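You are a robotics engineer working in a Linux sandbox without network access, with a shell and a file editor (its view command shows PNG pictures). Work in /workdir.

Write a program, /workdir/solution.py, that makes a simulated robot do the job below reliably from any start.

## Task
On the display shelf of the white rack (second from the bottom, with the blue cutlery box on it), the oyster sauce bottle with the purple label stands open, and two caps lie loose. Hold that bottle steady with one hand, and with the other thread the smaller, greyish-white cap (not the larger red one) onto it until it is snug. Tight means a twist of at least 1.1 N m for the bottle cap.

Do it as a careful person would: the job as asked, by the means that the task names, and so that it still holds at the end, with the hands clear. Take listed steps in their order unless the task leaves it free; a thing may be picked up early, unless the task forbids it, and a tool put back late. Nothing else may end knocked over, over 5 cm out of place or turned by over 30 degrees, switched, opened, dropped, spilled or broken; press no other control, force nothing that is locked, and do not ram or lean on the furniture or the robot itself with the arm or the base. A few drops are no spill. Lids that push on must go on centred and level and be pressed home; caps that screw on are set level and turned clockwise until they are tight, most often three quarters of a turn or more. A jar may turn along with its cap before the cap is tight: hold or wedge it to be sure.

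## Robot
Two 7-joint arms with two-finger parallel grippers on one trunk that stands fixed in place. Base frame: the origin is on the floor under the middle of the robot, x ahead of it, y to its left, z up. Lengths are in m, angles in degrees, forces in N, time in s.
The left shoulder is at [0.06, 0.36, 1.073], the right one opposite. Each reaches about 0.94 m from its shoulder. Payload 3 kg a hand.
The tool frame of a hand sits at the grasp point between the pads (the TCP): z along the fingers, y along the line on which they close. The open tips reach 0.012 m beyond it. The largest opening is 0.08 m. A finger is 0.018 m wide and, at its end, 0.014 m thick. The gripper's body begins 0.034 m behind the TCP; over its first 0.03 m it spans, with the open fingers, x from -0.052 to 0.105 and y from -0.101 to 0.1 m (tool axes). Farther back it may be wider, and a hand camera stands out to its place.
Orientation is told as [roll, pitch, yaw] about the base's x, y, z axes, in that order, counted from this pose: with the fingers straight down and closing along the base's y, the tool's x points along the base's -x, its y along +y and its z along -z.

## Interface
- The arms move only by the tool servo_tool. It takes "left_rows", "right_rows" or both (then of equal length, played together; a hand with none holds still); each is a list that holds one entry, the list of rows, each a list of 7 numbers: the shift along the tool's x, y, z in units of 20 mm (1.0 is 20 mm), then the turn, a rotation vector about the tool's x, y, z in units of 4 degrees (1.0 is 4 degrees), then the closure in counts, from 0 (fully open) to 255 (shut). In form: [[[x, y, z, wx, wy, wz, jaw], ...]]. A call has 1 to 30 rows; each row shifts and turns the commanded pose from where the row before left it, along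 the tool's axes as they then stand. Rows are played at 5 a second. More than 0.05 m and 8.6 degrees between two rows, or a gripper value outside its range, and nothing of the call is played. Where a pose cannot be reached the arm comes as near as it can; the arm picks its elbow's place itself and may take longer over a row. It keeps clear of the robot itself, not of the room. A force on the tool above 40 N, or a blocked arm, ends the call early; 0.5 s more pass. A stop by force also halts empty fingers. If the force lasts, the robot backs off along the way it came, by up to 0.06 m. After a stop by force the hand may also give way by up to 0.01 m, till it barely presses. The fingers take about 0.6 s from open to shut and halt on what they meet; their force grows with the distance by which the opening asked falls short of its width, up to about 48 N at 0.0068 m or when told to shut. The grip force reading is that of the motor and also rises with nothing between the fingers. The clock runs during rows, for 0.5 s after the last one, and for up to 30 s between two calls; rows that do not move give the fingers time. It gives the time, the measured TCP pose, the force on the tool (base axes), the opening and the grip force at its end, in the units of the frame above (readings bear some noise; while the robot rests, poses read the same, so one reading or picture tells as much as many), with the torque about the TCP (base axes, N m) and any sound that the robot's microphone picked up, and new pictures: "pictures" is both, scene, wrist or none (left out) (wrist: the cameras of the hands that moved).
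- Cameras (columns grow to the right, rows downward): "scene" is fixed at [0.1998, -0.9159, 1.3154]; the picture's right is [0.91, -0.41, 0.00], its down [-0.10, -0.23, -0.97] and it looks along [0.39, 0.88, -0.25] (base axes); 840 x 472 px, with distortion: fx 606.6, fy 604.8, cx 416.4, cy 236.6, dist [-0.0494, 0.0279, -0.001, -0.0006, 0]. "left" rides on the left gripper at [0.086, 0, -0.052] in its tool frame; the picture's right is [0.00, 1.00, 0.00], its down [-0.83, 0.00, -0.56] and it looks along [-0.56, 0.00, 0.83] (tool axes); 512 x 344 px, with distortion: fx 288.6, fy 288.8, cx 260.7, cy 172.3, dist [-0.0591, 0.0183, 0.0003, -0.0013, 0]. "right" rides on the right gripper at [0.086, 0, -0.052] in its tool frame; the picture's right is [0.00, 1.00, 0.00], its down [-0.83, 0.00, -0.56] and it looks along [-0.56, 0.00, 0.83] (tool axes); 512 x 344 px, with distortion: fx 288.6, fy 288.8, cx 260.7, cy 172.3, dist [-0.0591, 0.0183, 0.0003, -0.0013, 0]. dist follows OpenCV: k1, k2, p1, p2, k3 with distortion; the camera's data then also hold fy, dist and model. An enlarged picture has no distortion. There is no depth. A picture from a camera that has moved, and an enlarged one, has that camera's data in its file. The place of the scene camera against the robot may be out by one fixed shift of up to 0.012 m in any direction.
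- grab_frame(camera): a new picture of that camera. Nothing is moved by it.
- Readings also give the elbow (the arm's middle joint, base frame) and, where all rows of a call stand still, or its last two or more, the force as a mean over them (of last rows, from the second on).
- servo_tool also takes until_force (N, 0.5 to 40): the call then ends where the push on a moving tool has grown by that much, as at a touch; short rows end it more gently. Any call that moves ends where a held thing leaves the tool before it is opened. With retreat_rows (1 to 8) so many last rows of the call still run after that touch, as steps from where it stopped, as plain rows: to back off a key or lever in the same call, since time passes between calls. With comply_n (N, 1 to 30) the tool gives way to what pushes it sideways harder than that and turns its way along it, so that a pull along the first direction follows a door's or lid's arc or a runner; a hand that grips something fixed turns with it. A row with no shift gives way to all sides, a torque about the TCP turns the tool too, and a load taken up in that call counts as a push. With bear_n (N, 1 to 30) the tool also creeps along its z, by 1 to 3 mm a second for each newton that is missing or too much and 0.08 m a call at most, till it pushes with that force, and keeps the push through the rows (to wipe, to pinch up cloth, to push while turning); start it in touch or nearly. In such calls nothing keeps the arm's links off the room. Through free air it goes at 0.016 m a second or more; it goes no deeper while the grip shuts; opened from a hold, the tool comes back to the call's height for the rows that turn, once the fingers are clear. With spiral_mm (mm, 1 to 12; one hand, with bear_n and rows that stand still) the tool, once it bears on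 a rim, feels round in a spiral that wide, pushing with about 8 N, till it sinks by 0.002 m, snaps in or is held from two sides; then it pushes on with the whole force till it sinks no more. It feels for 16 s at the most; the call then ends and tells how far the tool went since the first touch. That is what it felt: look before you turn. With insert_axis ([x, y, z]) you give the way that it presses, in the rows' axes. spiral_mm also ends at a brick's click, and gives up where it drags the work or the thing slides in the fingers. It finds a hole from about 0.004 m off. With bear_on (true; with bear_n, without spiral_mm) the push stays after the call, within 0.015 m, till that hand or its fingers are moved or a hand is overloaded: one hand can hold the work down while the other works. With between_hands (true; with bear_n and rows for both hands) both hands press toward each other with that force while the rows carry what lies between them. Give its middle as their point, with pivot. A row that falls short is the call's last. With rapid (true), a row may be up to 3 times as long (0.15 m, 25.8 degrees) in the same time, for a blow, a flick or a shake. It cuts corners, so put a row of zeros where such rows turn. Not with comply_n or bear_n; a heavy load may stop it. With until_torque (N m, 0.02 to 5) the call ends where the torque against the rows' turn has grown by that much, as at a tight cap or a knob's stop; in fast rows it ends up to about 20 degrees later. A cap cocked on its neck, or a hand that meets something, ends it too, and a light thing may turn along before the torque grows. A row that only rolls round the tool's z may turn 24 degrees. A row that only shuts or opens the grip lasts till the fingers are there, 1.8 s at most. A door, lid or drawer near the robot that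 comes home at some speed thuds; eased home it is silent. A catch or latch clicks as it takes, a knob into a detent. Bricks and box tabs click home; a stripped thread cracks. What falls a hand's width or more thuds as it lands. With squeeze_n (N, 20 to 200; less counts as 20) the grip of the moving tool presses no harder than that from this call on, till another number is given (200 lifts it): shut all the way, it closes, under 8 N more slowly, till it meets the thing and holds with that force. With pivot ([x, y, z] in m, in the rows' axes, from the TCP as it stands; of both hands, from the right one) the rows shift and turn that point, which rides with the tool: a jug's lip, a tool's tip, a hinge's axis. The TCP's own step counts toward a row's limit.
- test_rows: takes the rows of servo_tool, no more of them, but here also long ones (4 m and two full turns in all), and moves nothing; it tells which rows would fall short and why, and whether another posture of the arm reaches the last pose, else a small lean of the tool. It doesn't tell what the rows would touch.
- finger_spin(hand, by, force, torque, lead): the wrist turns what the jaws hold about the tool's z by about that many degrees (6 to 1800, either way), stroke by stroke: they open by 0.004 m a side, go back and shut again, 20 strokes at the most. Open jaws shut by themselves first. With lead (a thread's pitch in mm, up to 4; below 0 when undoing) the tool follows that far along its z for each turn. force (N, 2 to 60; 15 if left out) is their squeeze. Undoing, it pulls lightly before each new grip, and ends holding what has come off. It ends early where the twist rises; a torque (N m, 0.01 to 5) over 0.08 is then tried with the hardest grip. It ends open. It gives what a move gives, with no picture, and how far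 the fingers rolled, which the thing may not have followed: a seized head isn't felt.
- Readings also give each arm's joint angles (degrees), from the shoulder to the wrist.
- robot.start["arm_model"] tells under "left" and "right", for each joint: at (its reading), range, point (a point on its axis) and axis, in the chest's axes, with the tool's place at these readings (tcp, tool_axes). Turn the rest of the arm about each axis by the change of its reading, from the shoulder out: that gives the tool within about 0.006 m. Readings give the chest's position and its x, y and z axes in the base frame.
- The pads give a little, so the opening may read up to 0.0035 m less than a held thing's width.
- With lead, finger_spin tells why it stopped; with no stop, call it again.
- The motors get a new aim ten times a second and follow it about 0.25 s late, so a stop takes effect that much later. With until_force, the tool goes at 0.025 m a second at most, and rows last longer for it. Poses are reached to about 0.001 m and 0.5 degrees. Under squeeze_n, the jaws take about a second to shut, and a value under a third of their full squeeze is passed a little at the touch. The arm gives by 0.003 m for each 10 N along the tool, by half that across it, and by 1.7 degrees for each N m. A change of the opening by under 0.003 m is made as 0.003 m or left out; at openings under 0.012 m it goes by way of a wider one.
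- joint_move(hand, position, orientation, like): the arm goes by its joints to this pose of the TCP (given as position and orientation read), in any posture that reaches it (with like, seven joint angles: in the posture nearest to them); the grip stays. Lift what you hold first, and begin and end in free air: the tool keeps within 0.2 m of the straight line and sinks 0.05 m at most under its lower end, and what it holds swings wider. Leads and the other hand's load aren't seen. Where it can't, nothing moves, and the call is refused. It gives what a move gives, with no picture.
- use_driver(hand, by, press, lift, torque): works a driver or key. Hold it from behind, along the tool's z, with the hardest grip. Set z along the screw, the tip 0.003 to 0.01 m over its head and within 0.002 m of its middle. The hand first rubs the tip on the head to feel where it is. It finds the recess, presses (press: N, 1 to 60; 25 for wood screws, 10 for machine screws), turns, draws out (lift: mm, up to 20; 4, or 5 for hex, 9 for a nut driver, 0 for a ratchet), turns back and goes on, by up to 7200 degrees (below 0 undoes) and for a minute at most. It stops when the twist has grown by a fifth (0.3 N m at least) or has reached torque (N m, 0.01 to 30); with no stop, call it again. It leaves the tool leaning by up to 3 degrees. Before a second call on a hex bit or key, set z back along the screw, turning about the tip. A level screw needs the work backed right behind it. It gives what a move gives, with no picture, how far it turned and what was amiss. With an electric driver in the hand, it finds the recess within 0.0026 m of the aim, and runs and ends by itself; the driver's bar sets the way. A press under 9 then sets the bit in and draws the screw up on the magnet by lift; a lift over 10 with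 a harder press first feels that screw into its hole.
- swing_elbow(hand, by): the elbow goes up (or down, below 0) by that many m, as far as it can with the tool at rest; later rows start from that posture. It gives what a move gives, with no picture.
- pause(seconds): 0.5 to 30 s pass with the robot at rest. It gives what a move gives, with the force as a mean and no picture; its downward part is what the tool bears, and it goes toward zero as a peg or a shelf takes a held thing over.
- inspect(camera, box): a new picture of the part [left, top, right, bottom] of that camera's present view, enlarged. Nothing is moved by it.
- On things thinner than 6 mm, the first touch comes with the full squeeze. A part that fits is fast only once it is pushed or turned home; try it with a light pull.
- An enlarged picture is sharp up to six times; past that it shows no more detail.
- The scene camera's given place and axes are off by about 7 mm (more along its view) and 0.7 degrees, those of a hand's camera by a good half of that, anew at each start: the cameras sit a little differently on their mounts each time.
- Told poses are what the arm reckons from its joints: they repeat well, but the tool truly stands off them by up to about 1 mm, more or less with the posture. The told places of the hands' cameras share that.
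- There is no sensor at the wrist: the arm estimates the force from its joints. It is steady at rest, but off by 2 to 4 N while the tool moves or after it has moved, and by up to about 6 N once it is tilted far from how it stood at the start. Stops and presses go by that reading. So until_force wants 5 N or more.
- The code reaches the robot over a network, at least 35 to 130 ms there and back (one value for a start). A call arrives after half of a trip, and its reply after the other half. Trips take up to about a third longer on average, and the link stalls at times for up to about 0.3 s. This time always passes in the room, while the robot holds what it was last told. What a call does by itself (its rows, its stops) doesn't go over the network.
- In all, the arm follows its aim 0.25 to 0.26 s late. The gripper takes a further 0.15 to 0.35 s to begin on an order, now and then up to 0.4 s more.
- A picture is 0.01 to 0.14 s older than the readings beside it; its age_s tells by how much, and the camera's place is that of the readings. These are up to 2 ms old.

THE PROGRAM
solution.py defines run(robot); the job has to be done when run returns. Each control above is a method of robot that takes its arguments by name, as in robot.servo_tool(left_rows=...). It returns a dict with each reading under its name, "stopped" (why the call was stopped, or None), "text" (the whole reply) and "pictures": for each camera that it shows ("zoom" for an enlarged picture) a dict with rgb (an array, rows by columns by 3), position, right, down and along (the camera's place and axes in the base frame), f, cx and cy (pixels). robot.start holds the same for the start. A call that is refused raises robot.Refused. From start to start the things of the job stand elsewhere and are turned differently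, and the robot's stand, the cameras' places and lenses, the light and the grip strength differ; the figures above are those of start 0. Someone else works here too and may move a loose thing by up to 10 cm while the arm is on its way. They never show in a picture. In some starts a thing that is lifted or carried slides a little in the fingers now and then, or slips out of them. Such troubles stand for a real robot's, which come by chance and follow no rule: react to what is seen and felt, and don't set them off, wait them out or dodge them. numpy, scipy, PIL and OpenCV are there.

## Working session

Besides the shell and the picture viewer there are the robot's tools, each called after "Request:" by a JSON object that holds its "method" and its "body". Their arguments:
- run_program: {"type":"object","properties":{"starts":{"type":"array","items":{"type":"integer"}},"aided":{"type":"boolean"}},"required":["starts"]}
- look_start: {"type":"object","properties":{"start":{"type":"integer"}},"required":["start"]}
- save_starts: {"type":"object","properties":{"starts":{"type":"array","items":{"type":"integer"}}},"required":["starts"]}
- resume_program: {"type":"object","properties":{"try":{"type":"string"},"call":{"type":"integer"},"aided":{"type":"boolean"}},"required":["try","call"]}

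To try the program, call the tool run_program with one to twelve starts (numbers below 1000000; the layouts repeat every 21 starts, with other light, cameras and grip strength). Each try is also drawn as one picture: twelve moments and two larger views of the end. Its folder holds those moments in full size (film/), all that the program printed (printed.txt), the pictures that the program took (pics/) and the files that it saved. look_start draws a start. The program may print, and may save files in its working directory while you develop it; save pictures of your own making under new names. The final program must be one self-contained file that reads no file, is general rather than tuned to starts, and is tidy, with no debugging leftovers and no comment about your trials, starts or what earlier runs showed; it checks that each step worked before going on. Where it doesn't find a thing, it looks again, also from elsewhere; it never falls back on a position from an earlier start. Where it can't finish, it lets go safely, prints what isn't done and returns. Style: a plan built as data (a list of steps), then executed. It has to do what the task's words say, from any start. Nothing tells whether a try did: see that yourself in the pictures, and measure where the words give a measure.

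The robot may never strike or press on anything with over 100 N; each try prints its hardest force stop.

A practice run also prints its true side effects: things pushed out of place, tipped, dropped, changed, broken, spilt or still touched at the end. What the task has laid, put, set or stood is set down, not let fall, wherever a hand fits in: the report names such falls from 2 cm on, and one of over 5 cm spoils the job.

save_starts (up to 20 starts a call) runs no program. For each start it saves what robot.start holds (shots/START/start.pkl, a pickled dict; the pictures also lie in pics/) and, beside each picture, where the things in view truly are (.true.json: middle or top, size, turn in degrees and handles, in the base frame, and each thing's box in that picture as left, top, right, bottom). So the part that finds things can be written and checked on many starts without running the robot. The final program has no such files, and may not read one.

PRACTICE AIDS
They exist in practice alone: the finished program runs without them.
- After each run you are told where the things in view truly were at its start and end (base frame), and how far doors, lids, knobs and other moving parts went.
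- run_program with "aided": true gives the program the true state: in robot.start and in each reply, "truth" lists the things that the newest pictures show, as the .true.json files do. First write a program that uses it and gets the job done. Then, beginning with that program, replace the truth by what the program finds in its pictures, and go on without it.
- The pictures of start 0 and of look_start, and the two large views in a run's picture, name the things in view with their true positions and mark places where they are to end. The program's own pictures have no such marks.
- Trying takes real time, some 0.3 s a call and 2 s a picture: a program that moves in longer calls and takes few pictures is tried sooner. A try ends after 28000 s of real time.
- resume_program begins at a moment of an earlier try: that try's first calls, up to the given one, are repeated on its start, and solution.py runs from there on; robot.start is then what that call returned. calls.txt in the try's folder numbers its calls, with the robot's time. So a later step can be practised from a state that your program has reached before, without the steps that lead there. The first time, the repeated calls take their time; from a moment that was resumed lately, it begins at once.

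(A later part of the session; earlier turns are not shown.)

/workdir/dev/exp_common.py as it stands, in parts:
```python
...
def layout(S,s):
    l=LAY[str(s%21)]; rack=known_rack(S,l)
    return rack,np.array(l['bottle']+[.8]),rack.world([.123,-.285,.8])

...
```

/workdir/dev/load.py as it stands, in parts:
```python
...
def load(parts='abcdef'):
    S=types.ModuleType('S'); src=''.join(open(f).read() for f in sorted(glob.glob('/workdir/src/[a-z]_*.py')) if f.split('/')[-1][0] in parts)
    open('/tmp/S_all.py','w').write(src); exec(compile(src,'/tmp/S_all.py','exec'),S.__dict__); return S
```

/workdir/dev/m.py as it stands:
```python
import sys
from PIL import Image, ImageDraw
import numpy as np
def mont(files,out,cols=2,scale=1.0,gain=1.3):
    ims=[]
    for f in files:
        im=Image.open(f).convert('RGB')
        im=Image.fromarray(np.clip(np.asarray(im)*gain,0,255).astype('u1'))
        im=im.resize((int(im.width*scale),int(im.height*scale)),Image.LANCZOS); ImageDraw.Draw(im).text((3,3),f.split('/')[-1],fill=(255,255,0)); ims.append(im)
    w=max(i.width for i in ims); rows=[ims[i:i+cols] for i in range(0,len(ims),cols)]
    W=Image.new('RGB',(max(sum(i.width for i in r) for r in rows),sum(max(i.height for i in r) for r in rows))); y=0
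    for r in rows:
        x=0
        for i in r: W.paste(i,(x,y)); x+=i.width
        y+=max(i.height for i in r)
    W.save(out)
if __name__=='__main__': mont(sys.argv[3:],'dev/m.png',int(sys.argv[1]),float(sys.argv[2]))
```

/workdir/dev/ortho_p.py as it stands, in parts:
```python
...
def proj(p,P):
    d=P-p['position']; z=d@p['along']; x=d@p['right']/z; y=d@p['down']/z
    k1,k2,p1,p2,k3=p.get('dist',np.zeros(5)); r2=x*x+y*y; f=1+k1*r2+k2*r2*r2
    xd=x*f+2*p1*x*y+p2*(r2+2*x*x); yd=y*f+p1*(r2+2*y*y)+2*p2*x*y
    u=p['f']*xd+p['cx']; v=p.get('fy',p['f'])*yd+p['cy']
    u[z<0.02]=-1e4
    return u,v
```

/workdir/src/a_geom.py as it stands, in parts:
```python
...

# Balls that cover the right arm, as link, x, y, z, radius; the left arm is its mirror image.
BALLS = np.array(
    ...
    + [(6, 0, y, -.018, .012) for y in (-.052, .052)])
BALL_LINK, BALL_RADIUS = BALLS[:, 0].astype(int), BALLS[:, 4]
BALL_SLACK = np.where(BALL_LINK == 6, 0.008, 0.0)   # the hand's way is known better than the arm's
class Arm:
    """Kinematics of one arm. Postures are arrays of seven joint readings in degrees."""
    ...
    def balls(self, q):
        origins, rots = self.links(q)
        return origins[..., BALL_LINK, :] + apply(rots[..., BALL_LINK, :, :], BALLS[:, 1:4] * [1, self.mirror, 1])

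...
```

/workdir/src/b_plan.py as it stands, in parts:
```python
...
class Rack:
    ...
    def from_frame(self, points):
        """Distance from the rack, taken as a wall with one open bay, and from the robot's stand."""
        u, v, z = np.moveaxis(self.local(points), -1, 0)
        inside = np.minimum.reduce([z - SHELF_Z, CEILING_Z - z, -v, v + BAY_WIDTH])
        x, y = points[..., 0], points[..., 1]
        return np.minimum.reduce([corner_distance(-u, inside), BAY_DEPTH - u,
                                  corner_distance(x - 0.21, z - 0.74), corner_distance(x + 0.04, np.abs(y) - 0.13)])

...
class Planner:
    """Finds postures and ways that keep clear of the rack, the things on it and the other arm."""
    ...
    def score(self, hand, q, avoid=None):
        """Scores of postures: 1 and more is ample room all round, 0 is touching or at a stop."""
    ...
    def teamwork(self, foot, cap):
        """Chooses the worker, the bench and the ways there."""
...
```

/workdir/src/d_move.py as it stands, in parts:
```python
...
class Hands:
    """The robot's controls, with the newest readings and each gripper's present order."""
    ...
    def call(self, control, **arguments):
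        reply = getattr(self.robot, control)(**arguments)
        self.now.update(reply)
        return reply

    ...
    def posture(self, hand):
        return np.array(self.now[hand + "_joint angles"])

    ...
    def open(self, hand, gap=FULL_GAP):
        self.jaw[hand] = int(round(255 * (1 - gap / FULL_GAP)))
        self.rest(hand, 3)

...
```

```bash
cd /workdir && cat dev/exp_common.py dev/exp1.py dev/mk.sh dev/known.py dev/load.py; cat runs/006*/printed.txt | head -80; cat runs/006*/calls.txt | head -40
```

```text
# ======== dev only
import json, pickle, sys
sys.path.insert(0,'/workdir/dev')
np.set_printoptions(suppress=True,linewidth=200,precision=4)
LAY={'0': {'yaw': 0.0, 'front': 0.7470000000000001, 'capv': 0.030000000000000027, 'bottle': [0.799, 0.056], 'cap': [0.8700000000000001, 0.030000000000000027]}, '1': {'yaw': 0.0, 'front': 0.5470000000000002, 'capv': 0.030000000000000027, 'bottle': [0.801, 0.036], 'cap': [0.6700000000000002, 0.030000000000000027]}, '2': {'yaw': -45, 'front': 0.6470000000000001, 'capv': 0.08000000000000002, 'bottle': [0.456, -0.51], 'cap': [0.6010407640085655, -0.4879036790187178]}, '3': {'yaw': 0.0, 'front': 0.6970000000000001, 'capv': -0.12, 'bottle': [0.896, -0.035], 'cap': [0.8200000000000001, -0.12]}, '4': {'yaw': 0.0, 'front': 0.5970000000000001, 'capv': 0.030000000000000027, 'bottle': [0.696, -0.163], 'cap': [0.7200000000000001, 0.030000000000000027]}, '5': {'yaw': 0.0, 'front': 0.6470000000000001, 'capv': -0.07, 'bottle': [0.859, -0.056], 'cap': [0.7700000000000001, -0.07]}, '6': {'yaw': 0.0, 'front': 0.447, 'capv': 0.13, 'bottle': [0.516, 0.001], 'cap': [0.5700000000000001, 0.13]}, '7': {'yaw': 0.0, 'front': 0.6970000000000001, 'capv': -0.12, 'bottle': [0.784, -0.048], 'cap': [0.8200000000000001, -0.12]}, '8': {'yaw': 0.0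, 'front': 0.5970000000000001, 'capv': 0.08000000000000002, 'bottle': [0.954, 0.135], 'cap': [0.7200000000000001, 0.08000000000000002]}, '9': {'yaw': -45, 'front': 0.6470000000000001, 'capv': 0.23000000000000004, 'bottle': [0.868, -0.533], 'cap': [0.7071067811865477, -0.38183766184073564]}, '11': {'yaw': 0.0, 'front': 0.6970000000000001, 'capv': -0.020000000000000018, 'bottle': [0.858, 0.086], 'cap': [0.8200000000000001, -0.020000000000000018]}, '12': {'yaw': 0.0, 'front': 0.49700000000000005, 'capv': -0.020000000000000018, 'bottle': [0.779, 0.097], 'cap': [0.6200000000000001, -0.020000000000000018]}, '13': {'yaw': -45, 'front': 0.6970000000000001, 'capv': 0.030000000000000027, 'bottle': [0.632, -0.472], 'cap': [0.6010407640085654, -0.5586143571373725]}, '14': {'yaw': 0, 'front': 0.447, 'capv': 0.13, 'bottle': [0.819, -0.136]}, '15': {'yaw': 0.0, 'front': 0.447, 'capv': -0.07, 'bottle': [0.792, -0.066], 'cap': [0.5700000000000001, -0.07]}, '16': {'yaw': 0.0, 'front': 0.5470000000000002, 'capv': -0.07, 'bottle': [0.802, -0.007], 'cap': [0.6700000000000002, -0.07]}, '17': {'yaw': 0.0, 'front': 0.5470000000000002, 'capv': 0.030000000000000027, 'bottle': [0.571, -0.085], 'cap': [0.6700000000000002, 0.030000000000000027]}, '18': {'yaw': 0.0, 'front': 0.49700000000000005, 'capv': 0.18000000000000002, 'bottle': [0.872, -0.081], 'cap': [0.6200000000000001, 0.18000000000000002]}, '19': {'yaw': 0.0, 'front': 0.5470000000000002, 'capv': -0.07, 'bottle': [0.934, -0.132], 'cap': [0.6700000000000002, -0.07]}, '20': {'yaw': 0.0, 'front': 0.6970000000000001, 'capv': -0.020000000000000018, 'bottle': [0.738, -0.029], 'cap': [0.8200000000000001, -0.020000000000000018]}, '10': {'yaw': 0, 'front': 0.497, 'capv': 0.03, 'bottle': [0.819, 0.035]}}
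def known_rack(S,l):
    rack=S.Rack(l['yaw'],l['front'],l['capv']+0.285)
    c=rack.cells(); u,v,z=c[...,0],c[...,1]+0.285,c[...,2]
    t=(np.abs(u-.189)<.145)&(np.abs(v-.246)<.058)&(z<.878)
    a,b=np.array([.29,-.095]),np.array([.185,-.3]); p=np.stack([u,v],-1); s=np.clip((p-a)@(b-a)/((b-a)@(b-a)),0,1)
    t|=(np.linalg.norm(p-a-s[...,None]*(b-a),axis=-1)<.035)&(z<.868)
    for x,y,r,h in [(.153,-.406,.032,.1),(.161,-.479,.037,.147),(.164,-.545,.03,.11),(.26,-.7,.055,.23),(.073,-.28,.03,.022)]:
        t|=(np.hypot(u-x,v-y)<r)&(z<.8+h)
    rack.fill(t); return rack
def layout(S,s):
    l=LAY[str(s%21)]; rack=known_rack(S,l)
    return rack,np.array(l['bottle']+[.8]),rack.world([.123,-.285,.8])

class _S: pass
S=_S(); S.Rack=Rack
def find_layout(st):
    b=[t for t in st['truth'] if t['name']=='oyster sauce bottle' and t['centre'][2]<1][0]['centre']
    return min(LAY,key=lambda s:np.hypot(*(np.array(LAY[s].get('bottle',[9,9]))-b[:2])))
def truth(H,name):
    t=[t for t in H.now.get('truth',[]) if t['name']==name and t['centre'][2]<1.2]
    return t[0] if t else None
def tr(H,tag):
    b,c=truth(H,'oyster sauce bottle'),truth(H,'bottle cap')
    print('  [%s] t=%.0f'%(tag,H.now['clock']),'bottle',b and (b['centre'],b['yaw'],b['tilt']),'cap',c and (c['centre'],c['yaw'],c['tilt']))
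def run(robot):
    H=Hands(robot); st=robot.start; arms={h:Arm(h,st) for h in OTHER}
    rack,foot,cap=layout(S,int(find_layout(st))); P=Planner(arms,rack); T=P.teamwork(foot,cap)
    A,B=T.worker,T.holder; c=T.carry
    print(A,T.score,T.bench,'dip',c.dip,'cap dip',T.cap.dip)
    def show(tag,h,q=None):
        print(tag,H.pose(h)[0],'gap',H.gap(h),'grip',H.now[h+'_grip_force'],'F',H.force(h),'T',H.now[h+'_torque'],H.now['stopped'],'' if q is None else 'qdev %.1f'%np.abs(H.posture(h)-q).max())
    def transit(h,q,extra=None):
        avoid=P.body(OTHER[h],H.posture(OTHER[h]))
        if extra: avoid=joined(avoid,extra)
        for v in P.route(h,H.posture(h),q,avoid)[1:]: 
            r=H.jump(arms[h],v)
            if r: print('STOP',r)
        show('transit',h,q)
    def pic(cam,tag):
        H.call('grab_frame',camera=cam); tr(H,tag)
    def zoom(cam,p,size):
        f=H.call('grab_frame',camera=cam)['pictures'][cam]; d=p-f['position']; z=d@f['along']
        u,v=f['cx']+f['f']*d@f['right']/z,f['cy']+f['f']*d@f['down']/z; r=size*f['f']/z; h,w=f['rgb'].shape[:2]
        try: H.call('inspect',camera=cam,box=[int(max(0,u-r)),int(max(0,v-r)),int(min(w,u+r)),int(min(h,v+r))])
        except robot.Refused as e: print(e)
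    zoom('scene',foot+.09*UP,.11)
    transit(B,T.hold.away[-1]); transit(A,c.trail[-1])
    H.move(A,c.poses[:1:-1]); show('pre',A); pic(A,'pre')
    b=truth(H,'oyster sauce bottle'); 
    if b and np.linalg.norm(np.array(b['centre'][:2])-foot[:2])>.003: print('BOTTLE MOVED'); return
    H.move(A,[c.poses[1],c.poses[0]],step=.01); show('at',A,c.trail[0]); pic(A,'at')
    H.shut(A); show('shut',A); pic(A,'shut')
    H.move(A,[c.poses[1]],step=.005); show('lift',A); pic(A,'lift')
    H.move(A,c.poses[2:]); show('bench',A,c.trail[-1]); pic(A,'bench'); pic(B,'bench')
    H.move(B,[T.hold.pose],step=.01); show('B at',B,T.hold.q)
    H.shut(B); show('B shut',B); show('A',A); pic(A,'both')
    H.open(A); show('B alone',B); H.move(A,[backed(c.poses[-1],STAND_OFF)]); pic(A,'released')
    bb=bottle_balls(T.bench)
    w=T.cap
    transit(A,w.trail[-1],bb); H.move(A,w.poses[-2:0:-1]); pic(A,'over cap')
    t=truth(H,'bottle cap')
    if t and np.linalg.norm(np.array(t['centre'][:2])-cap[:2])>.003: print('CAP MOVED'); return
    H.move(A,[w.poses[0]],step=.01); H.shut(A,20); show('cap',A); pic(A,'cap shut')
    H.move(A,w.poses[1:]); pic(A,'cap out'); show('cap out',A,w.trail[-1])
    transit(A,T.screw.q,bb); pic(A,'hover'); zoom(A,T.bench+.19*UP,.05); zoom('scene',T.bench+.17*UP,.1)
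    print('calls so far; A',A,'bench',T.bench.tolist(), 'carry end',c.trail[-1].tolist())
#!/bin/bash
# usage: mk.sh expfile
cd /workdir; cat src/[a-d]_*.py dev/exp_common.py dev/$1 > solution.py
import json, pickle, numpy as np
LAY=json.load(open('/workdir/dev/layouts.json'))
LAY['14'].update(capv=0.13,bottle=[0.819,-0.136]); LAY['10'].update(bottle=[0.819,0.035])
def known_rack(S,l):
    rack=S.Rack(l['yaw'],l['front'],l['capv']+0.285)
    c=rack.cells(); u,v,z=c[...,0],c[...,1]+0.285,c[...,2]
    t=(np.abs(u-.189)<.145)&(np.abs(v-.246)<.058)&(z<.878)
    a,b=np.array([.29,-.095]),np.array([.185,-.3]); p=np.stack([u,v],-1); s=np.clip((p-a)@(b-a)/((b-a)@(b-a)),0,1)
    t|=(np.linalg.norm(p-a-s[...,None]*(b-a),axis=-1)<.035)&(z<.868)
    for x,y,r,h in [(.153,-.406,.032,.1),(.161,-.479,.037,.147),(.164,-.545,.03,.11),(.26,-.7,.055,.23),(.073,-.28,.03,.022)]:
        t|=(np.hypot(u-x,v-y)<r)&(z<.8+h)
    rack.fill(t); return rack
def layout(S,s):
    l=LAY[str(s%21)]; rack=known_rack(S,l)
    return rack,np.array(l['bottle']+[.8]),rack.world([.123,-.285,.8])
import glob,types,sys
def load(parts='abcdef'):
    S=types.ModuleType('S'); src=''.join(open(f).read() for f in sorted(glob.glob('/workdir/src/[a-z]_*.py')) if f.split('/')[-1][0] in parts)
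    open('/tmp/S_all.py','w').write(src); exec(compile(src,'/tmp/S_all.py','exec'),S.__dict__); return S
right 0.8309539311427366 [0.45 0.1  0.84] dip 0 cap dip 90
transit [0.4389 0.2021 0.8999] gap 0.08 grip 0.0 F [-3.4  0.8 -0.9] T [-0.11, -0.06, -0.09] None qdev 3.6
transit [0.4498 0.0965 1.0102] gap 0.08 grip 0.0 F [ 0.8 -1.  -0.3] T [-0.31, 0.19, 0.04] None qdev 2.5
pre [ 0.7427 -0.0769  0.978 ] gap 0.08 grip 0.2 F [-1.   0.5  0. ] T [-0.21, 0.14, -0.1] stopped in row 22 (right hand): the arm was blocked; the commanded pose is now the measured one 
  [pre] t=21 bottle ([0.859, -0.056, 0.89], 44.0, 0) cap ([0.77, -0.07, 0.807], -90.0, 0)
at [ 0.746  -0.0766  0.9772] gap 0.08 grip 0.2 F [-1.   0.  -0.8] T [-0.14, 0.03, -0.09] stopped in row 2 (right hand): the arm was blocked (forearm on something outside); the commanded pose is now the measured one qdev 24.7
  [at] t=22 bottle ([0.859, -0.056, 0.89], 44.0, 0) cap ([0.77, -0.07, 0.807], -90.0, 0)
shut [ 0.746  -0.0766  0.9771] gap 0.0 grip 32.8 F [-1.1  0.2 -0.8] T [-0.14, 0.04, -0.1] None 
  [shut] t=25 bottle ([0.859, -0.056, 0.89], 44.0, 0) cap ([0.77, -0.07, 0.807], -90.0, 0)
lift [ 0.7482 -0.0766  0.9758] gap 0.0 grip 32.7 F [ 0.4  0.1 -0.8] T [-0.19, 0.1, 0.03] stopped in row 2 (right hand): the arm was blocked; the commanded pose is now the measured one 
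  [lift] t=26 bottle ([0.859, -0.056, 0.89], 44.0, 0) cap ([0.77, -0.07, 0.807], -90.0, 0)
bench [ 0.7568 -0.0765  0.9721] gap 0.0 grip 32.7 F [-1.2  2.4  1. ] T [-0.41, 0.11, -0.19] stopped in row 3 (right hand): the arm was blocked; the commanded pose is now the measured one qdev 37.1
  [bench] t=27 bottle ([0.859, -0.056, 0.89], 44.0, 0) cap ([0.77, -0.07, 0.807], -90.0, 0)
  [bench] t=27 bottle ([0.859, -0.056, 0.89], 44.0, 0) cap ([0.77, -0.07, 0.807], -90.0, 0)
B at [0.4497 0.1027 0.9001] gap 0.08 grip 0.1 F [-2.7  1.3 -1.6] T [-0.23, 0.05, -0.19] None qdev 4.9
B shut [0.4497 0.1025 0.9001] gap 0.0 grip 31.4 F [-2.7  1.4 -1.7] T [-0.24, 0.05, -0.19] None 
A [ 0.7566 -0.0766  0.972 ] gap 0.0 grip 32.8 F [-1.1  2.5  1. ] T [-0.41, 0.08, -0.19] None 
  [both] t=32 bottle ([0.859, -0.056, 0.89], 44.0, 0) cap ([0.77, -0.07, 0.807], -90.0, 0)
B alone [0.4497 0.1026 0.9   ] gap 0.0 grip 31.6 F [-2.3  1.8 -1.3] T [-0.21, 0.05, -0.22] None 
  [released] t=38 bottle ([0.859, -0.056, 0.89], 44.0, 0) cap ([0.77, -0.07, 0.807], -90.0, 0)
transit [ 0.517  -0.0701  0.9296] gap 0.0796 grip 0.1 F [ 0.7 -0.1 -2.1] T [-0.19, 0.04, 0.07] None qdev 4.2
  [over cap] t=48 bottle ([0.859, -0.056, 0.89], 44.0, 0) cap ([0.77, -0.07, 0.807], -90.0, 0)
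cap [ 0.77   -0.0693  0.8145] gap 0.0375 grip 16.7 F [ 2.5  1.4 -0.6] T [-0.33, 0.24, 0.02] None 
  [cap shut] t=53 bottle ([0.859, -0.056, 0.89], 44.0, 0) cap ([0.77, -0.069, 0.807], -90.0, 0)
  [cap out] t=58 bottle ([0.859, -0.056, 0.89], 44.0, 0) cap ([0.517, -0.069, 0.922], -90.0, 0)
cap out [ 0.5169 -0.0695  0.9294] gap 0.0375 grip 17.4 F [ 1.4  0.8 -2.4] T [0.0, 0.28, 0.13] None qdev 2.6
transit [0.4498 0.1    1.0711] gap 0.0375 grip 16.7 F [ 2.1 -0.3  0.4] T [0.0, 0.34, -0.02] None qdev 2.8
  [hover] t=62 bottle ([0.859, -0.056, 0.89], 44.0, 0) cap ([0.45, 0.1, 1.064], 18.0, 0)
calls so far; A right bench [0.44999999999999996, 0.10000000000000003, 0.84] carry end [19.873668989783653, 10.435496457963703, 19.399667265498866, 137.2724090121414, 133.35464098232626, 63.62597617900096, 20.649053415208027]
1 1.9 s grab_frame
2 2.0 s inspect
3 3.8 s joint_move
4 5.5 s joint_move
5 7.2 s joint_move
6 8.9 s joint_move
7 10.7 s joint_move
8 12.5 s joint_move
9 14.4 s joint_move
10 16.1 s joint_move
11 21.1 s servo_tool
12 21.2 s grab_frame
13 22.2 s servo_tool
14 22.3 s grab_frame
15 24.9 s servo_tool
16 25.0 s grab_frame
17 25.9 s servo_tool
18 26.0 s grab_frame
19 27.0 s servo_tool
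20 27.1 s grab_frame
21 27.2 s grab_frame
22 29.8 s servo_tool
23 32.2 s servo_tool
24 32.3 s grab_frame
25 34.0 s servo_tool
26 38.0 s servo_tool
27 38.2 s grab_frame
28 39.9 s joint_move
29 41.6 s joint_move
30 43.4 s joint_move
31 47.6 s servo_tool
32 47.7 s grab_frame
33 49.1 s servo_tool
34 53.1 s servo_tool
35 53.1 s grab_frame
36 57.5 s servo_tool
37 57.6 s grab_frame
38 59.2 s joint_move
39 60.8 s joint_move
40 62.5 s joint_move
```

```bash
cd /workdir && cat > dev/exp2.py <<'E'
def run(robot):
    H=Hands(robot)
    print(H.now['text'])
    print(H.posture('right').tolist())
    print([k for k in robot.start])
    f=H.call('grab_frame',camera='scene')
    H.call('inspect',camera='scene',box=[250,0,650,300])
    H.call('grab_frame',camera='left');H.call('grab_frame',camera='right')
E
dev/mk.sh exp2.py; ls runs/006*/ runs/006*/film runs/006*/pics
```

```text
runs/006_start5/:
calls.txt
film
film.png
pics
printed.txt
solution.py

runs/006_start5/film:
00_0s.png
01_2s.png
02_7s.png
03_21s.png
04_27s.png
05_32s.png
06_38s.png
07_43s.png
08_49s.png
09_63s.png
10_63s.png
11_63s.png

runs/006_start5/pics:
000_left.json
000_left.png
000_right.json
000_right.png
000_scene.json
000_scene.png
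001_scene.json
001_scene.png
002_zoom.json
002_zoom.png
015_right.json
015_right.png
017_right.json
017_right.png
019_right.json
019_right.png
021_right.json
021_right.png
024_right.json
024_right.png
025_left.json
025_left.png
029_right.json
029_right.png
033_right.json
033_right.png
039_right.json
039_right.png
043_right.json
043_right.png
046_right.json
046_right.png
050_right.json
050_right.png
052_right.json
052_right.png
053_zoom.json
053_zoom.png
054_scene.json
054_scene.png
055_zoom.json
055_zoom.png
```

Request:
{"method": "resume_program", "body": {"try": "006_start5", "call": 13, "aided": true}}

```text
start 5: the program ran to its end; ended at 23 s after 4 calls; force stops 0; side effects: none; picture: runs/007_start5/film.png
truly, at the start (base frame, m): oyster sauce bottle middle [0.859, -0.056, 0.89], turned 44.0 degrees; magnetic price tag middle [0.647, -0.254, 1.215], turned -90.0 degrees; magnetic price tag middle [0.647, 0.15, 1.215], turned -90.0 degrees; magnetic price tag middle [0.647, -0.086, 1.215], turned -90.0 degrees; magnetic price tag middle [0.647, 0.032, 1.215], turned -90.0 degrees; magnetic price tag middle [0.647, -0.44, 1.215], turned -90.0 degrees; oyster sauce bottle middle [0.736, -0.208, 1.326], turned -100.0 degrees; oyster sauce bottle middle [0.733, -0.321, 1.326], turned -89.0 degrees; sugar jar middle [0.738, -0.441, 1.283], turned -88.0 degrees; rice vinegar bottle middle [0.734, -0.09, 1.357], turned -77.0 degrees; light soy sauce bottle middle [0.735, 0.146, 1.357], turned -77.0 degrees; dark soy sauce bottle middle [0.738, 0.034, 1.357], turned -89.0 degrees; magnetic price tag middle [0.647, -0.558, 1.215], turned -90.0 degrees; sugar jar middle [0.848, -0.438, 1.283], turned -90.0 degrees; rice vinegar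 bottle middle [0.842, -0.09, 1.357], turned -87.0 degrees; jar lid middle [0.848, -0.438, 1.324], turned -90.0 degrees
truly, at the end (base frame, m): oyster sauce bottle middle [0.859, -0.056, 0.89], turned 44.0 degrees; bottle cap middle [0.77, -0.07, 0.807], turned -90.0 degrees; magnetic price tag middle [0.647, -0.048, 0.772], turned -90.0 degrees; magnetic price tag middle [0.647, -0.086, 1.215], turned -90.0 degrees; bottle cap middle [0.939, -0.186, 0.831], turned 150.0 degrees; magnetic price tag middle [0.647, 0.032, 1.215], turned -90.0 degrees; display cutlery box lid middle [0.836, 0.175, 0.868], turned to -0.0 degrees (shut 0.0, open 110.0); light soy sauce bottle middle [0.883, -0.284, 0.831], turned 150.0 degrees; cutlery box middle [0.836, 0.176, 0.831], turned -86.0 degrees; magnetic price tag middle [0.647, -0.254, 1.215], turned -90.0 degrees; jar lid middle [0.72, -0.35, 0.81], turned -90.0 degrees; magnetic price tag middle [0.647, 0.15, 1.215], turned -90.0 degrees; magnetic price tag middle [0.647, -0.332, 0.762], turned -90.0 degrees; rice vinegar bottle middle [0.734, -0.09, 1.357], turned -77.0 degrees; oyster sauce bottle middle [0.736, -0.208, 1.326], turned -100.0 degrees; dark soy sauce bottle middle [0.738, 0.034, 1.357], turned -89.0 degrees
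truly, parts that move: display cutlery box lid turns from 0 (shut) to 110 (open) degrees: -0 at the start, -0 to -0 on the way, -0 at the end
clock: 22.2
left_position: [0.4387, 0.2023, 0.8998]
left_orientation: [6.3, -90.0, -90.1]
left_contact_force: [-2.3, 0.6, -1.4]
left_torque: [-0.08, 0.05, -0.21]
left_finger_gap: 0.08
left_grip_force: 0.0
left_joint angles: [27.1, 23.0, -33.7, 149.0, 94.2, 101.9, -167.8]
left_elbow: [0.247, 0.3159, 1.337]
right_position: [0.7459, -0.0766, 0.9773]
right_orientation: [-82.0, 89.3, 165.4]
right_contact_force: [-1.0, 0.0, -0.8]
right_torque: [-0.14, 0.03, -0.09]
right_finger_gap: 0.08
right_grip_force: 0.1
right_joint angles: [5.0, 36.4, 7.6, 101.9, 113.9, 65.2, 36.0]
right_elbow: [0.311, -0.3272, 1.279]
right joints allow a turn about the tool's z of: [80.0, -250.0]
the right forearm leant on something, up to 26 N
chest position: [-0.0, -0.0, 1.0729]
chest axes: [[1.0, 0.0, 0.0001], [0.0, 1.0, 0.0], [-0.0001, 0.0, 1.0]]
stops so far: 2
stopped in row 2 (right hand): the arm was blocked (forearm on something outside); the commanded pose is now the measured one
[5.0, 36.4, 7.6, 101.9, 113.9, 65.2, 36.0]
['stopped', 'text', 'clock', 'left_position', 'left_orientation', 'left_contact_force', 'left_torque', 'left_finger_gap', 'left_grip_force', 'left_joint angles', 'left_elbow', 'right_position', 'right_orientation', 'right_contact_force', 'right_torque', 'right_finger_gap', 'right_grip_force', 'right_joint angles', 'right_elbow', "right joints allow a turn about the tool's z of", 'the right forearm leant on something, up to 26 N', 'chest position', 'chest axes', 'stops so far', 'stopped in row 2 (right hand)', 'truth', 'pictures', 'arm_model']
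```

```bash
cd /workdir && ls runs/007*/pics; cat > /tmp/t1.py <<'E'
import sys; sys.path.insert(0,'dev')
from load import load; import known, pickle, numpy as np
np.set_printoptions(suppress=True,linewidth=200,precision=4)
S=load('ab'); st=pickle.load(open('shots/5/start.pkl','rb'))
arms={h:S.Arm(h,st) for h in S.OTHER}
rack,foot,cap=known.layout(S,5)
q=np.array([5.0, 36.4, 7.6, 101.9, 113.9, 65.2, 36.0])
c=arms['right'].balls(q)
print(np.c_[S.BALL_LINK,c,S.BALL_RADIUS,rack.from_frame(c)-S.BALL_RADIUS][:24])
P=S.Planner(arms,rack); T=P.teamwork(foot,cap)
print(T.carry.trail[::2]); print(T.carry.poses)
print(P.score('right',T.carry.trail))
E
python3 /tmp/t1.py; python3 dev/m.py 2 1 runs/007*/pics/*.png
```

```text
019_scene.json
019_scene.png
020_zoom.json
020_zoom.png
021_left.json
021_left.png
022_right.json
022_right.png
[[ 1.      0.0601 -0.36    1.0729  0.07    0.1808]
 [ 1.      0.0662 -0.4297  1.0729  0.062   0.256 ]
 [ 1.      0.1074 -0.3559  1.1373  0.062   0.2077]
 [ 1.      0.1547 -0.3517  1.2017  0.06    0.2351]
 [ 2.      0.1937 -0.3483  1.2548  0.06    0.2598]
 [ 2.      0.2623 -0.3665  1.2677  0.06    0.3238]
 [ 2.      0.3231 -0.3857  1.274   0.06    0.2639]
 [ 3.      0.3115 -0.3271  1.2787  0.058   0.2775]
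 [ 3.      0.3    -0.2684  1.2834  0.06    0.287 ]
 [ 3.      0.375  -0.2838  1.2773  0.06    0.212 ]
 [ 3.      0.437  -0.3008  1.2595  0.06    0.15  ]
 [ 4.      0.4783 -0.2889  1.2121  0.06    0.1087]
 [ 4.      0.4803 -0.2671  1.1519  0.05    0.1201]
 [ 4.      0.4824 -0.2453  1.0917  0.038   0.1517]
 [ 4.      0.5071 -0.2329  1.0489  0.042   0.1539]
 [ 4.      0.5597 -0.2229  1.0027  0.054   0.149 ]
 [ 4.      0.5974 -0.2386  1.0316  0.054   0.1081]
 [ 5.      0.6201 -0.2479  1.0489  0.056   0.0837]
 [ 5.      0.6402 -0.2671  1.0122  0.05    0.1239]
 [ 5.      0.6517 -0.3044  0.9771  0.052   0.1251]
 [ 5.      0.6746 -0.2489  0.9771  0.048   0.1291]
 [ 6.      0.6945 -0.2009  0.977   0.048   0.129 ]
 [ 6.      0.6411 -0.1679  0.9778  0.028   0.1499]
 [ 6.      0.7622 -0.2073  0.9762  0.022   0.1542]]
[[ 11.886   50.4855   5.255   77.2312 128.6     47.984   35.    ]
 [ 11.9089  49.9988   5.2558  77.3922 128.4455  47.7609  35.3156]
 [ 11.9332  49.5182   5.2556  77.5424 128.2859  47.5356  35.6381]
 [ 10.8477  46.9408   5.3433  81.7094 128.5046  49.0535  34.6414]
 [  8.7756  42.7037   5.3229  89.118  128.7208  52.1866  32.8222]
 [  7.8395  39.7358   5.507   94.678  123.4222  57.4528  34.2354]
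 [  7.0757  37.2626   5.5577  99.283  118.2561  62.4351  35.3427]
 [  6.4784  35.1896   5.5309 103.1117 113.2062  67.1578  36.1616]
 [  6.0457  33.4468   5.4735 106.2979 108.2653  71.627   36.7145]
 [  5.7783  31.9779   5.4253 108.9501 103.433   75.8401  37.0254]
 [  5.6203  31.1062   5.3284 110.5472  98.5153  79.8926  37.3909]
 [  5.6253  30.4124   5.3032 111.7948  93.7447  83.7184  37.5351]
 [  5.7972  29.86     5.3716 112.7633  89.1216  87.307   37.4841]
 [  6.1394  29.4163   5.5503 113.5167  84.6469  90.6494  37.2623]
 [  6.6539  29.053    5.8521 114.1114  80.322   93.7388  36.8936]
 [  7.4538  26.8856   6.6158 117.3404  83.6181  90.9463  36.0246]
 [  8.294   24.8125   7.4665 120.3532  87.113   88.2067  35.1012]
 [  9.1808  22.8354   8.4014 123.1471  90.8136  85.5198  34.1154]
 [ 10.1209  20.9578   9.4161 125.7169  94.7253  82.885   33.0594]
 [ 11.12    19.1849  10.505  128.0557  98.8512  80.3015  31.9247]
 [ 12.1828  17.5236  11.6609 130.1555 103.1912  77.7679  30.7016]
 [ 13.3123  15.9822  12.875  132.0074 107.7422  75.2827  29.3785]
 [ 14.5088  14.5705  14.1371 133.6022 112.4982  72.8449  27.9413]
 [ 15.77    13.299   15.435  134.9315 117.4498  70.4547  26.3725]
 [ 17.0905  12.179   16.755  135.9884 122.5855  68.1154  24.6509]
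 [ 18.4619  11.2212  18.0821 136.7687 127.8918  65.8345  22.7522]
 [ 19.8737  10.4355  19.3997 137.2724 133.3546  63.626   20.6491]]
[(array([ 0.8571, -0.0583,  0.97  ]), array([[ 0.    ,  0.7753,  0.6316],
       [ 0.    , -0.6316,  0.7753],
       [ 1.    ,  0.    ,  0.    ]])), (array([ 0.8571, -0.0583,  0.982 ]), array([[ 0.    ,  0.7753,  0.6316],
       [ 0.    , -0.6316,  0.7753],
       [ 1.    ,  0.    ,  0.    ]])), (array([ 0.8287, -0.0932,  0.982 ]), array([[ 0.    ,  0.7753,  0.6316],
       [ 0.    , -0.6316,  0.7753],
       [ 1.    ,  0.    ,  0.    ]])), (array([ 0.6786, -0.0646,  0.982 ]), array([[ 0.    ,  0.9881,  0.1536],
       [ 0.    , -0.1536,  0.9881],
       [ 1.    ,  0.    ,  0.    ]])), (array([ 0.5431, -0.0407,  0.982 ]), array([[ 0.    ,  0.9288, -0.3706],
       [ 0.    ,  0.3706,  0.9288],
       [ 1.    ,  0.    ,  0.    ]])), (array([0.4495, 0.097 , 1.01  ]), array([[ 0.    ,  0.9839,  0.1785],
       [ 0.    , -0.1785,  0.9839],
       [ 1.    ,  0.    ,  0.    ]]))]
[1.6464 1.6559 1.6661 1.677  1.6886 1.7009 1.8296 1.8688 1.8512 1.8669 1.882  1.9046 1.9352 1.9717 2.0125 2.056  2.101  2.1467 2.1922 2.2    2.2    2.2087 2.24   2.2932 2.3634 2.385  2.4056 2.4257
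 2.4458 2.5205 2.6048 2.6979 2.7991 2.9077 3.023  3.1443 3.2711 3.3632 3.2817 3.2046 3.1317 3.0634 2.9995 2.9402 2.8856 2.8357 2.7906 2.7504 2.7151 2.6848 2.5792 2.3854 2.189 ]
```

View /workdir/dev/m.png

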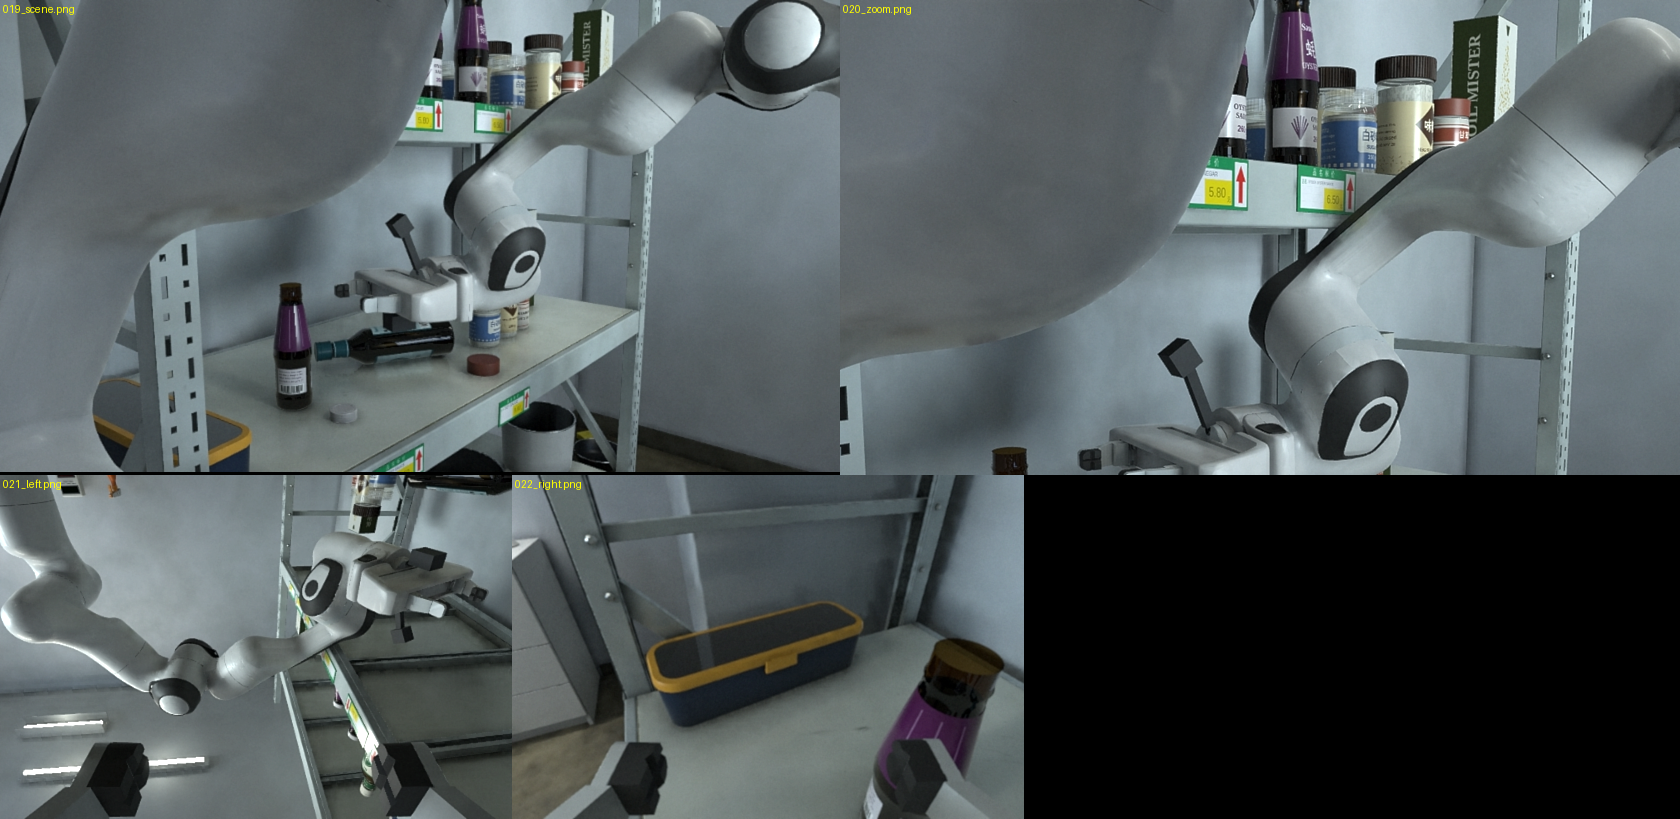

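```bash
cd /workdir && cat dev/sph.py; cat dev/ortho_p.py | head -30; cat runs/007*/pics/019_scene.json
```

```text
from kin import *
import pickle, cv2
from ortho_p import proj
def frames(hand,qd):
    m=1 if hand=='right' else -1
    q=np.radians(qd); S=np.array([.06,-.36*m,1.073])
    R1=Rz(m*q[0]); R2=R1@Ry(q[1]); R3=R2@Rz(m*q[2]); E=S+R3@[.0825,0,.316]
    R4=R3@Ry(q[3]); W=E+R4@[-.0825,0,.384]; R5=R4@Rz(m*q[4]); R6=R5@Ry(q[5]); F=W+R6@[-.088,0,0]; R7=R6@Rz(m*q[6])
    return [(S,R1),(S,R2),(E,R3),(E,R4),(W,R5),(W,R6),(F+.207*R7[:,2],R7)]
SP=[(0,0,.07,0,.062),(0,0,0,-.12,.062),(0,0,0,-.2,.065),(0,0,0,-.28,.08),
(1,0,0,0,.062),(1,0,-.07,0,.062),(1,0,0,.08,.062),(1,0,0,.16,.06),
(2,-.0825,0,-.09,.06),(2,-.04,-.03,-.04,.06),(2,0,-.06,0,.058),
(3,0,0,0,.058),(3,0,.06,0,.058),(3,-.05,.03,.05,.06),(3,-.0825,0,.1,.06),
(4,0,0,-.22,.06),(4,0,-.04,-.17,.05),(4,0,-.08,-.12,.036),(4,0,-.09,-.07,.04),(4,0,-.08,0,.052),(4,0,-.03,0,.052),
(5,0,0,0,.055),(5,-.045,0,-.01,.05),(5,-.088,0,-.035,.05),(5,-.088,0,.02,.048),
(6,0,0,-.135,.048),(6,0,-.062,-.125,.028),(6,.098,0,-.069,.026),(6,.06,0,-.09,.014),(6,0,.065,-.115,.022),(6,-.036,0,-.056,.022)]
SP+=[(6,0,y,z,.027) for y in np.linspace(-.078,.078,6) for z in (-.058,-.08)]
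if __name__=='__main__':
    from PIL import Image
    import json
    def ov(p,arms):
        im=np.clip(p['rgb']*1.3,0,255).astype('u1').copy()
        for h,q in arms.items():
            fr=frames(h,q)
            for k,x,y,z,r in SP:
                c=fr[k][0]+fr[k][1]@[x,y*(1 if h=='right' else -1),z]; u,v=proj(p,c[None]); d=(c-p['position'])@p['along']
                if d>.1: cv2.circle(im,(int(u[0]),int(v[0])),int(p['f']*r/d),(255,255,0) if h=='left' else (0,255,255),1)
        return im
    ims=[]
    for s in (10,0,2,14):
        st=pickle.load(open(f'../shots/{s}/start.pkl','rb'))
        ims.append(ov(st['pictures']['scene'],{h:st[h+'_joint angles'] for h in (['left'] if s in (10,2) else ['left','right'])}))
    Image.fromarray(np.vstack([np.hstack(ims[:2]),np.hstack(ims[2:])])).save('m.png')
import numpy as np
def proj(p,P):
    d=P-p['position']; z=d@p['along']; x=d@p['right']/z; y=d@p['down']/z
    k1,k2,p1,p2,k3=p.get('dist',np.zeros(5)); r2=x*x+y*y; f=1+k1*r2+k2*r2*r2
    xd=x*f+2*p1*x*y+p2*(r2+2*x*x); yd=y*f+p1*(r2+2*y*y)+2*p2*x*y
    u=p['f']*xd+p['cx']; v=p.get('fy',p['f'])*yd+p['cy']
    u[z<0.02]=-1e4
    return u,v
{"position": [0.1808, 0.4809, 1.1684], "right": [-0.7703, -0.6377, 0.0], "down": [-0.0872, 0.1053, -0.9906], "along": [0.6317, -0.763, -0.1367], "f": 606.6, "cx": 416.4, "cy": 236.6, "fy": 604.8, "dist": [-0.0494, 0.0279, -0.001, -0.0006, 0], "model": "radial", "age_s": 0.091}
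```

```bash
cd /workdir && cat > dev/ov.py <<'E'
import sys; sys.path.insert(0,'/workdir/dev')
from load import load; import pickle, numpy as np, cv2, json
from PIL import Image
from ortho_p import proj
def pic(path):
    p={k:(np.array(v) if isinstance(v,list) else v) for k,v in json.load(open(path[:-4]+'.json')).items()}; p['rgb']=np.array(Image.open(path).convert('RGB')); return p
def ov(S,arms,p,qs,k=1):
    im=np.clip(p['rgb']*1.2,0,255).astype('u1').copy(); im=cv2.resize(im,None,fx=k,fy=k)
    for h,q in qs.items():
        c=arms[h].balls(np.array(q)); u,v=proj(p,c); d=(c-p['position'])@p['along']
        for ui,vi,di,r,l in zip(u,v,d,S.BALL_RADIUS,S.BALL_LINK):
            if di>.12: cv2.circle(im,(int(k*ui),int(k*vi)),int(k*p['f']*r/di),[(255,255,255),(255,0,0),(0,255,0),(0,0,255),(255,255,0),(255,0,255),(0,255,255)][l],1)
    return im
if __name__=='__main__':
    S=load('ab'); st=pickle.load(open('/workdir/shots/5/start.pkl','rb')); arms={h:S.Arm(h,st) for h in S.OTHER}
    q={'right':[5.0, 36.4, 7.6, 101.9, 113.9, 65.2, 36.0]}
    a=ov(S,arms,pic('/workdir/runs/007_start5/pics/019_scene.png'),q,1.5); b=ov(S,arms,pic('/workdir/runs/007_start5/pics/021_left.png'),q,2.46)
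    w=min(a.shape[1],b.shape[1]); Image.fromarray(np.vstack([a[:,:w],b[:,:w]])).save('/workdir/dev/m.png')
E
python3 dev/ov.py
```

```text
(no output)
```

View /workdir/dev/m.png

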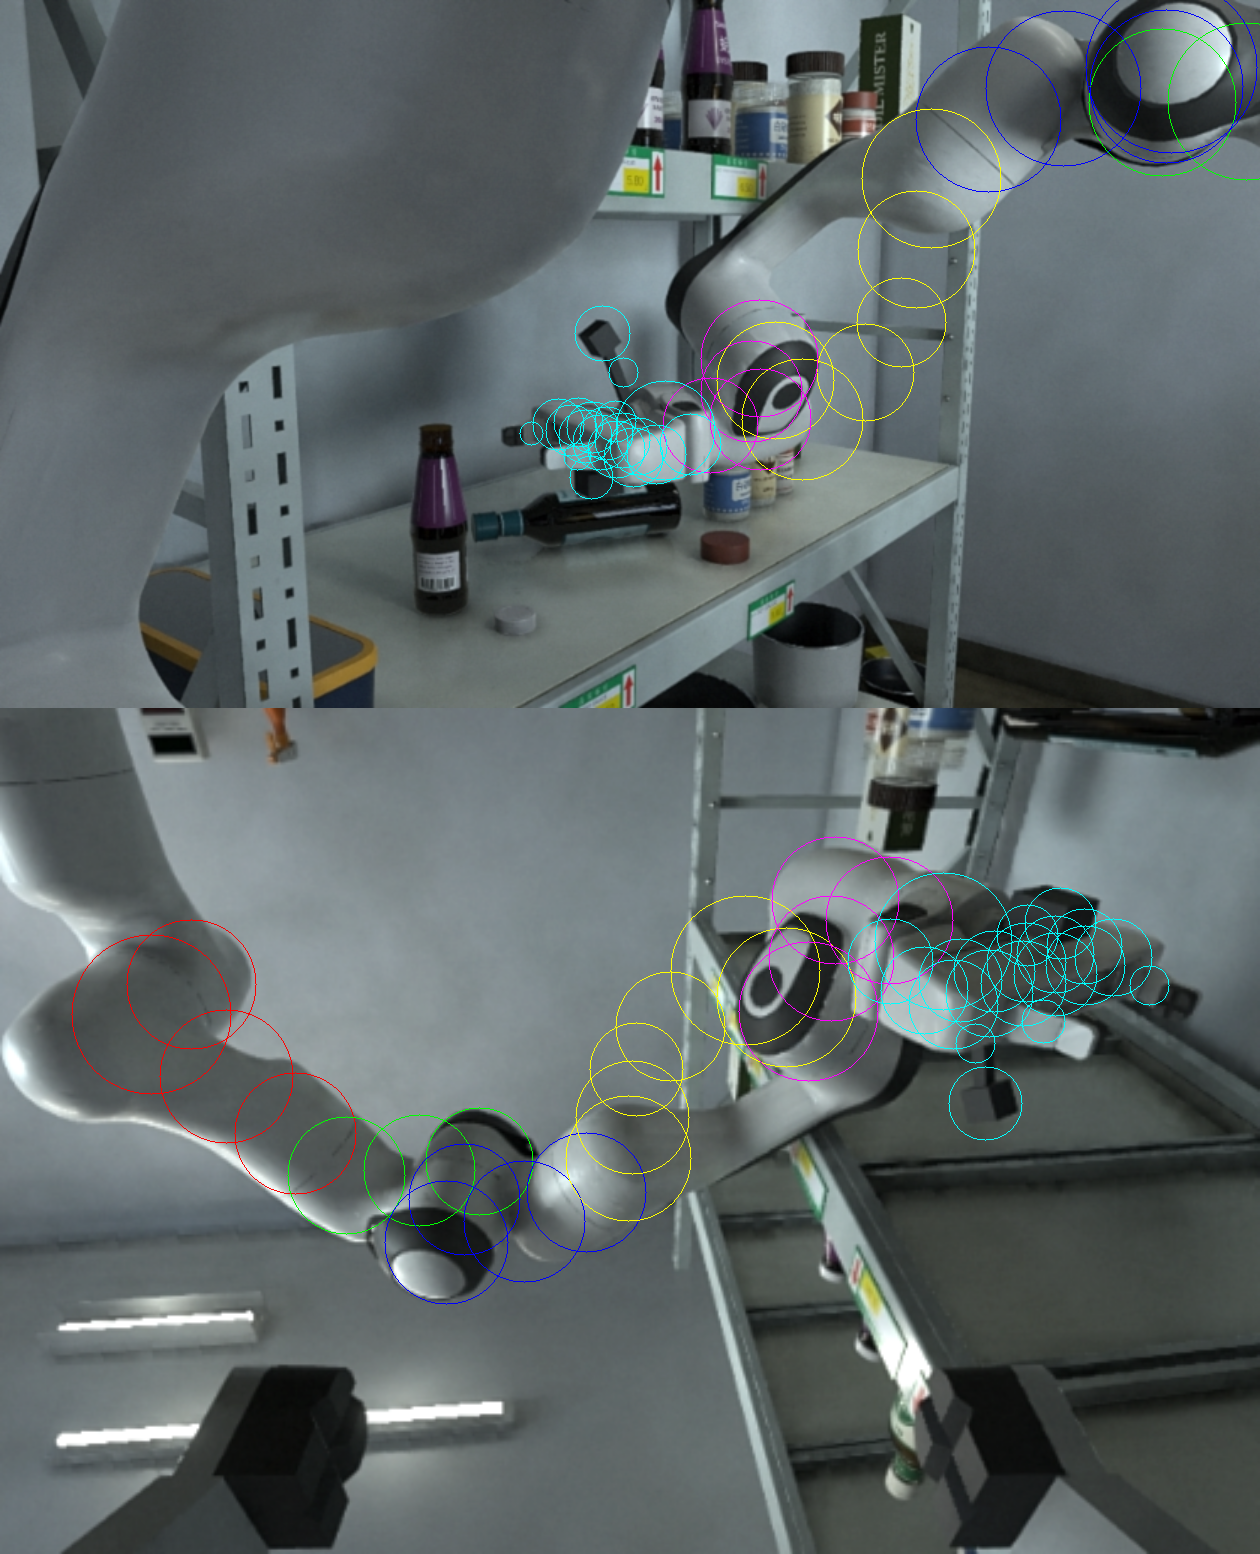

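```bash
cd /workdir && python3 - <<'E'
import re
s=open('src/a_geom.py').read()
a=s.index('# Balls that cover'); b=s.index('BALL_LINK, BALL_RADIUS')
s=s[:a]+'''# Balls that cover an arm, as link, x, y, z, radius.
BALLS = np.array(
    [(1, 0, 0, 0, .07), (1, 0, .07, 0, .062), (1, 0, 0, .08, .062), (1, 0, 0, .16, .06),
     (2, -.0825, 0, -.09, .06), (2, -.04, .03, -.04, .06), (2, 0, .06, 0, .06),
     (3, 0, 0, 0, .058), (3, 0, -.06, 0, .06), (3, -.065, -.025, .04, .06), (3, -.0825, 0, .1, .06),
     (4, 0, 0, -.22, .06), (4, 0, .04, -.17, .05), (4, 0, .075, -.12, .038), (4, 0, .085, -.07, .042),
     (4, 0, .08, 0, .054), (4, 0, .03, 0, .054),
     (5, 0, 0, 0, .056), (5, -.045, 0, -.01, .05), (5, -.088, 0, -.04, .052), (5, -.088, 0, .02, .048),
     (6, 0, 0, -.135, .048), (6, 0, .062, -.125, .028), (6, 0, -.065, -.115, .022),
     (6, .098, 0, -.069, .026), (6, .06, 0, -.09, .014), (6, -.036, 0, -.056, .021)]
    + [(6, 0, y, z, .026) for y in np.linspace(-.079, .079, 6) for z in (-.058, -.08)]
    + [(6, 0, y, -.018, .012) for y in (-.052, .052)])
'''+s[b:]
s=s.replace("BALLS[:, 1:4] * [1, self.mirror, 1])","BALLS[:, 1:4])")
open('src/a_geom.py','w').write(s)
E
cat > /tmp/t2.py <<'E'
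import sys; sys.path.insert(0,'/workdir/dev')
from ov import *
S=load('ab'); st=pickle.load(open('/workdir/shots/5/start.pkl','rb')); arms={h:S.Arm(h,st) for h in S.OTHER}
q={'right':[5.0, 36.4, 7.6, 101.9, 113.9, 65.2, 36.0]}
ims=[ov(S,arms,pic('/workdir/runs/007_start5/pics/019_scene.png'),q,1), ov(S,arms,pic('/workdir/runs/007_start5/pics/021_left.png'),q,1.641)[:472,:840]]
for s in (10,0,2,14):
    st=pickle.load(open(f'/workdir/shots/{s}/start.pkl','rb'))
    ims.append(ov(S,arms,st['pictures']['scene'],{h:st[h+'_joint angles'] for h in (['left'] if s in (10,2) else ['left','right'])}))
Image.fromarray(np.vstack([np.hstack(ims[i:i+2]) for i in (0,2,4)])).save('/workdir/dev/m.png')
E
python3 /tmp/t2.py
```

```text
(no output)
```

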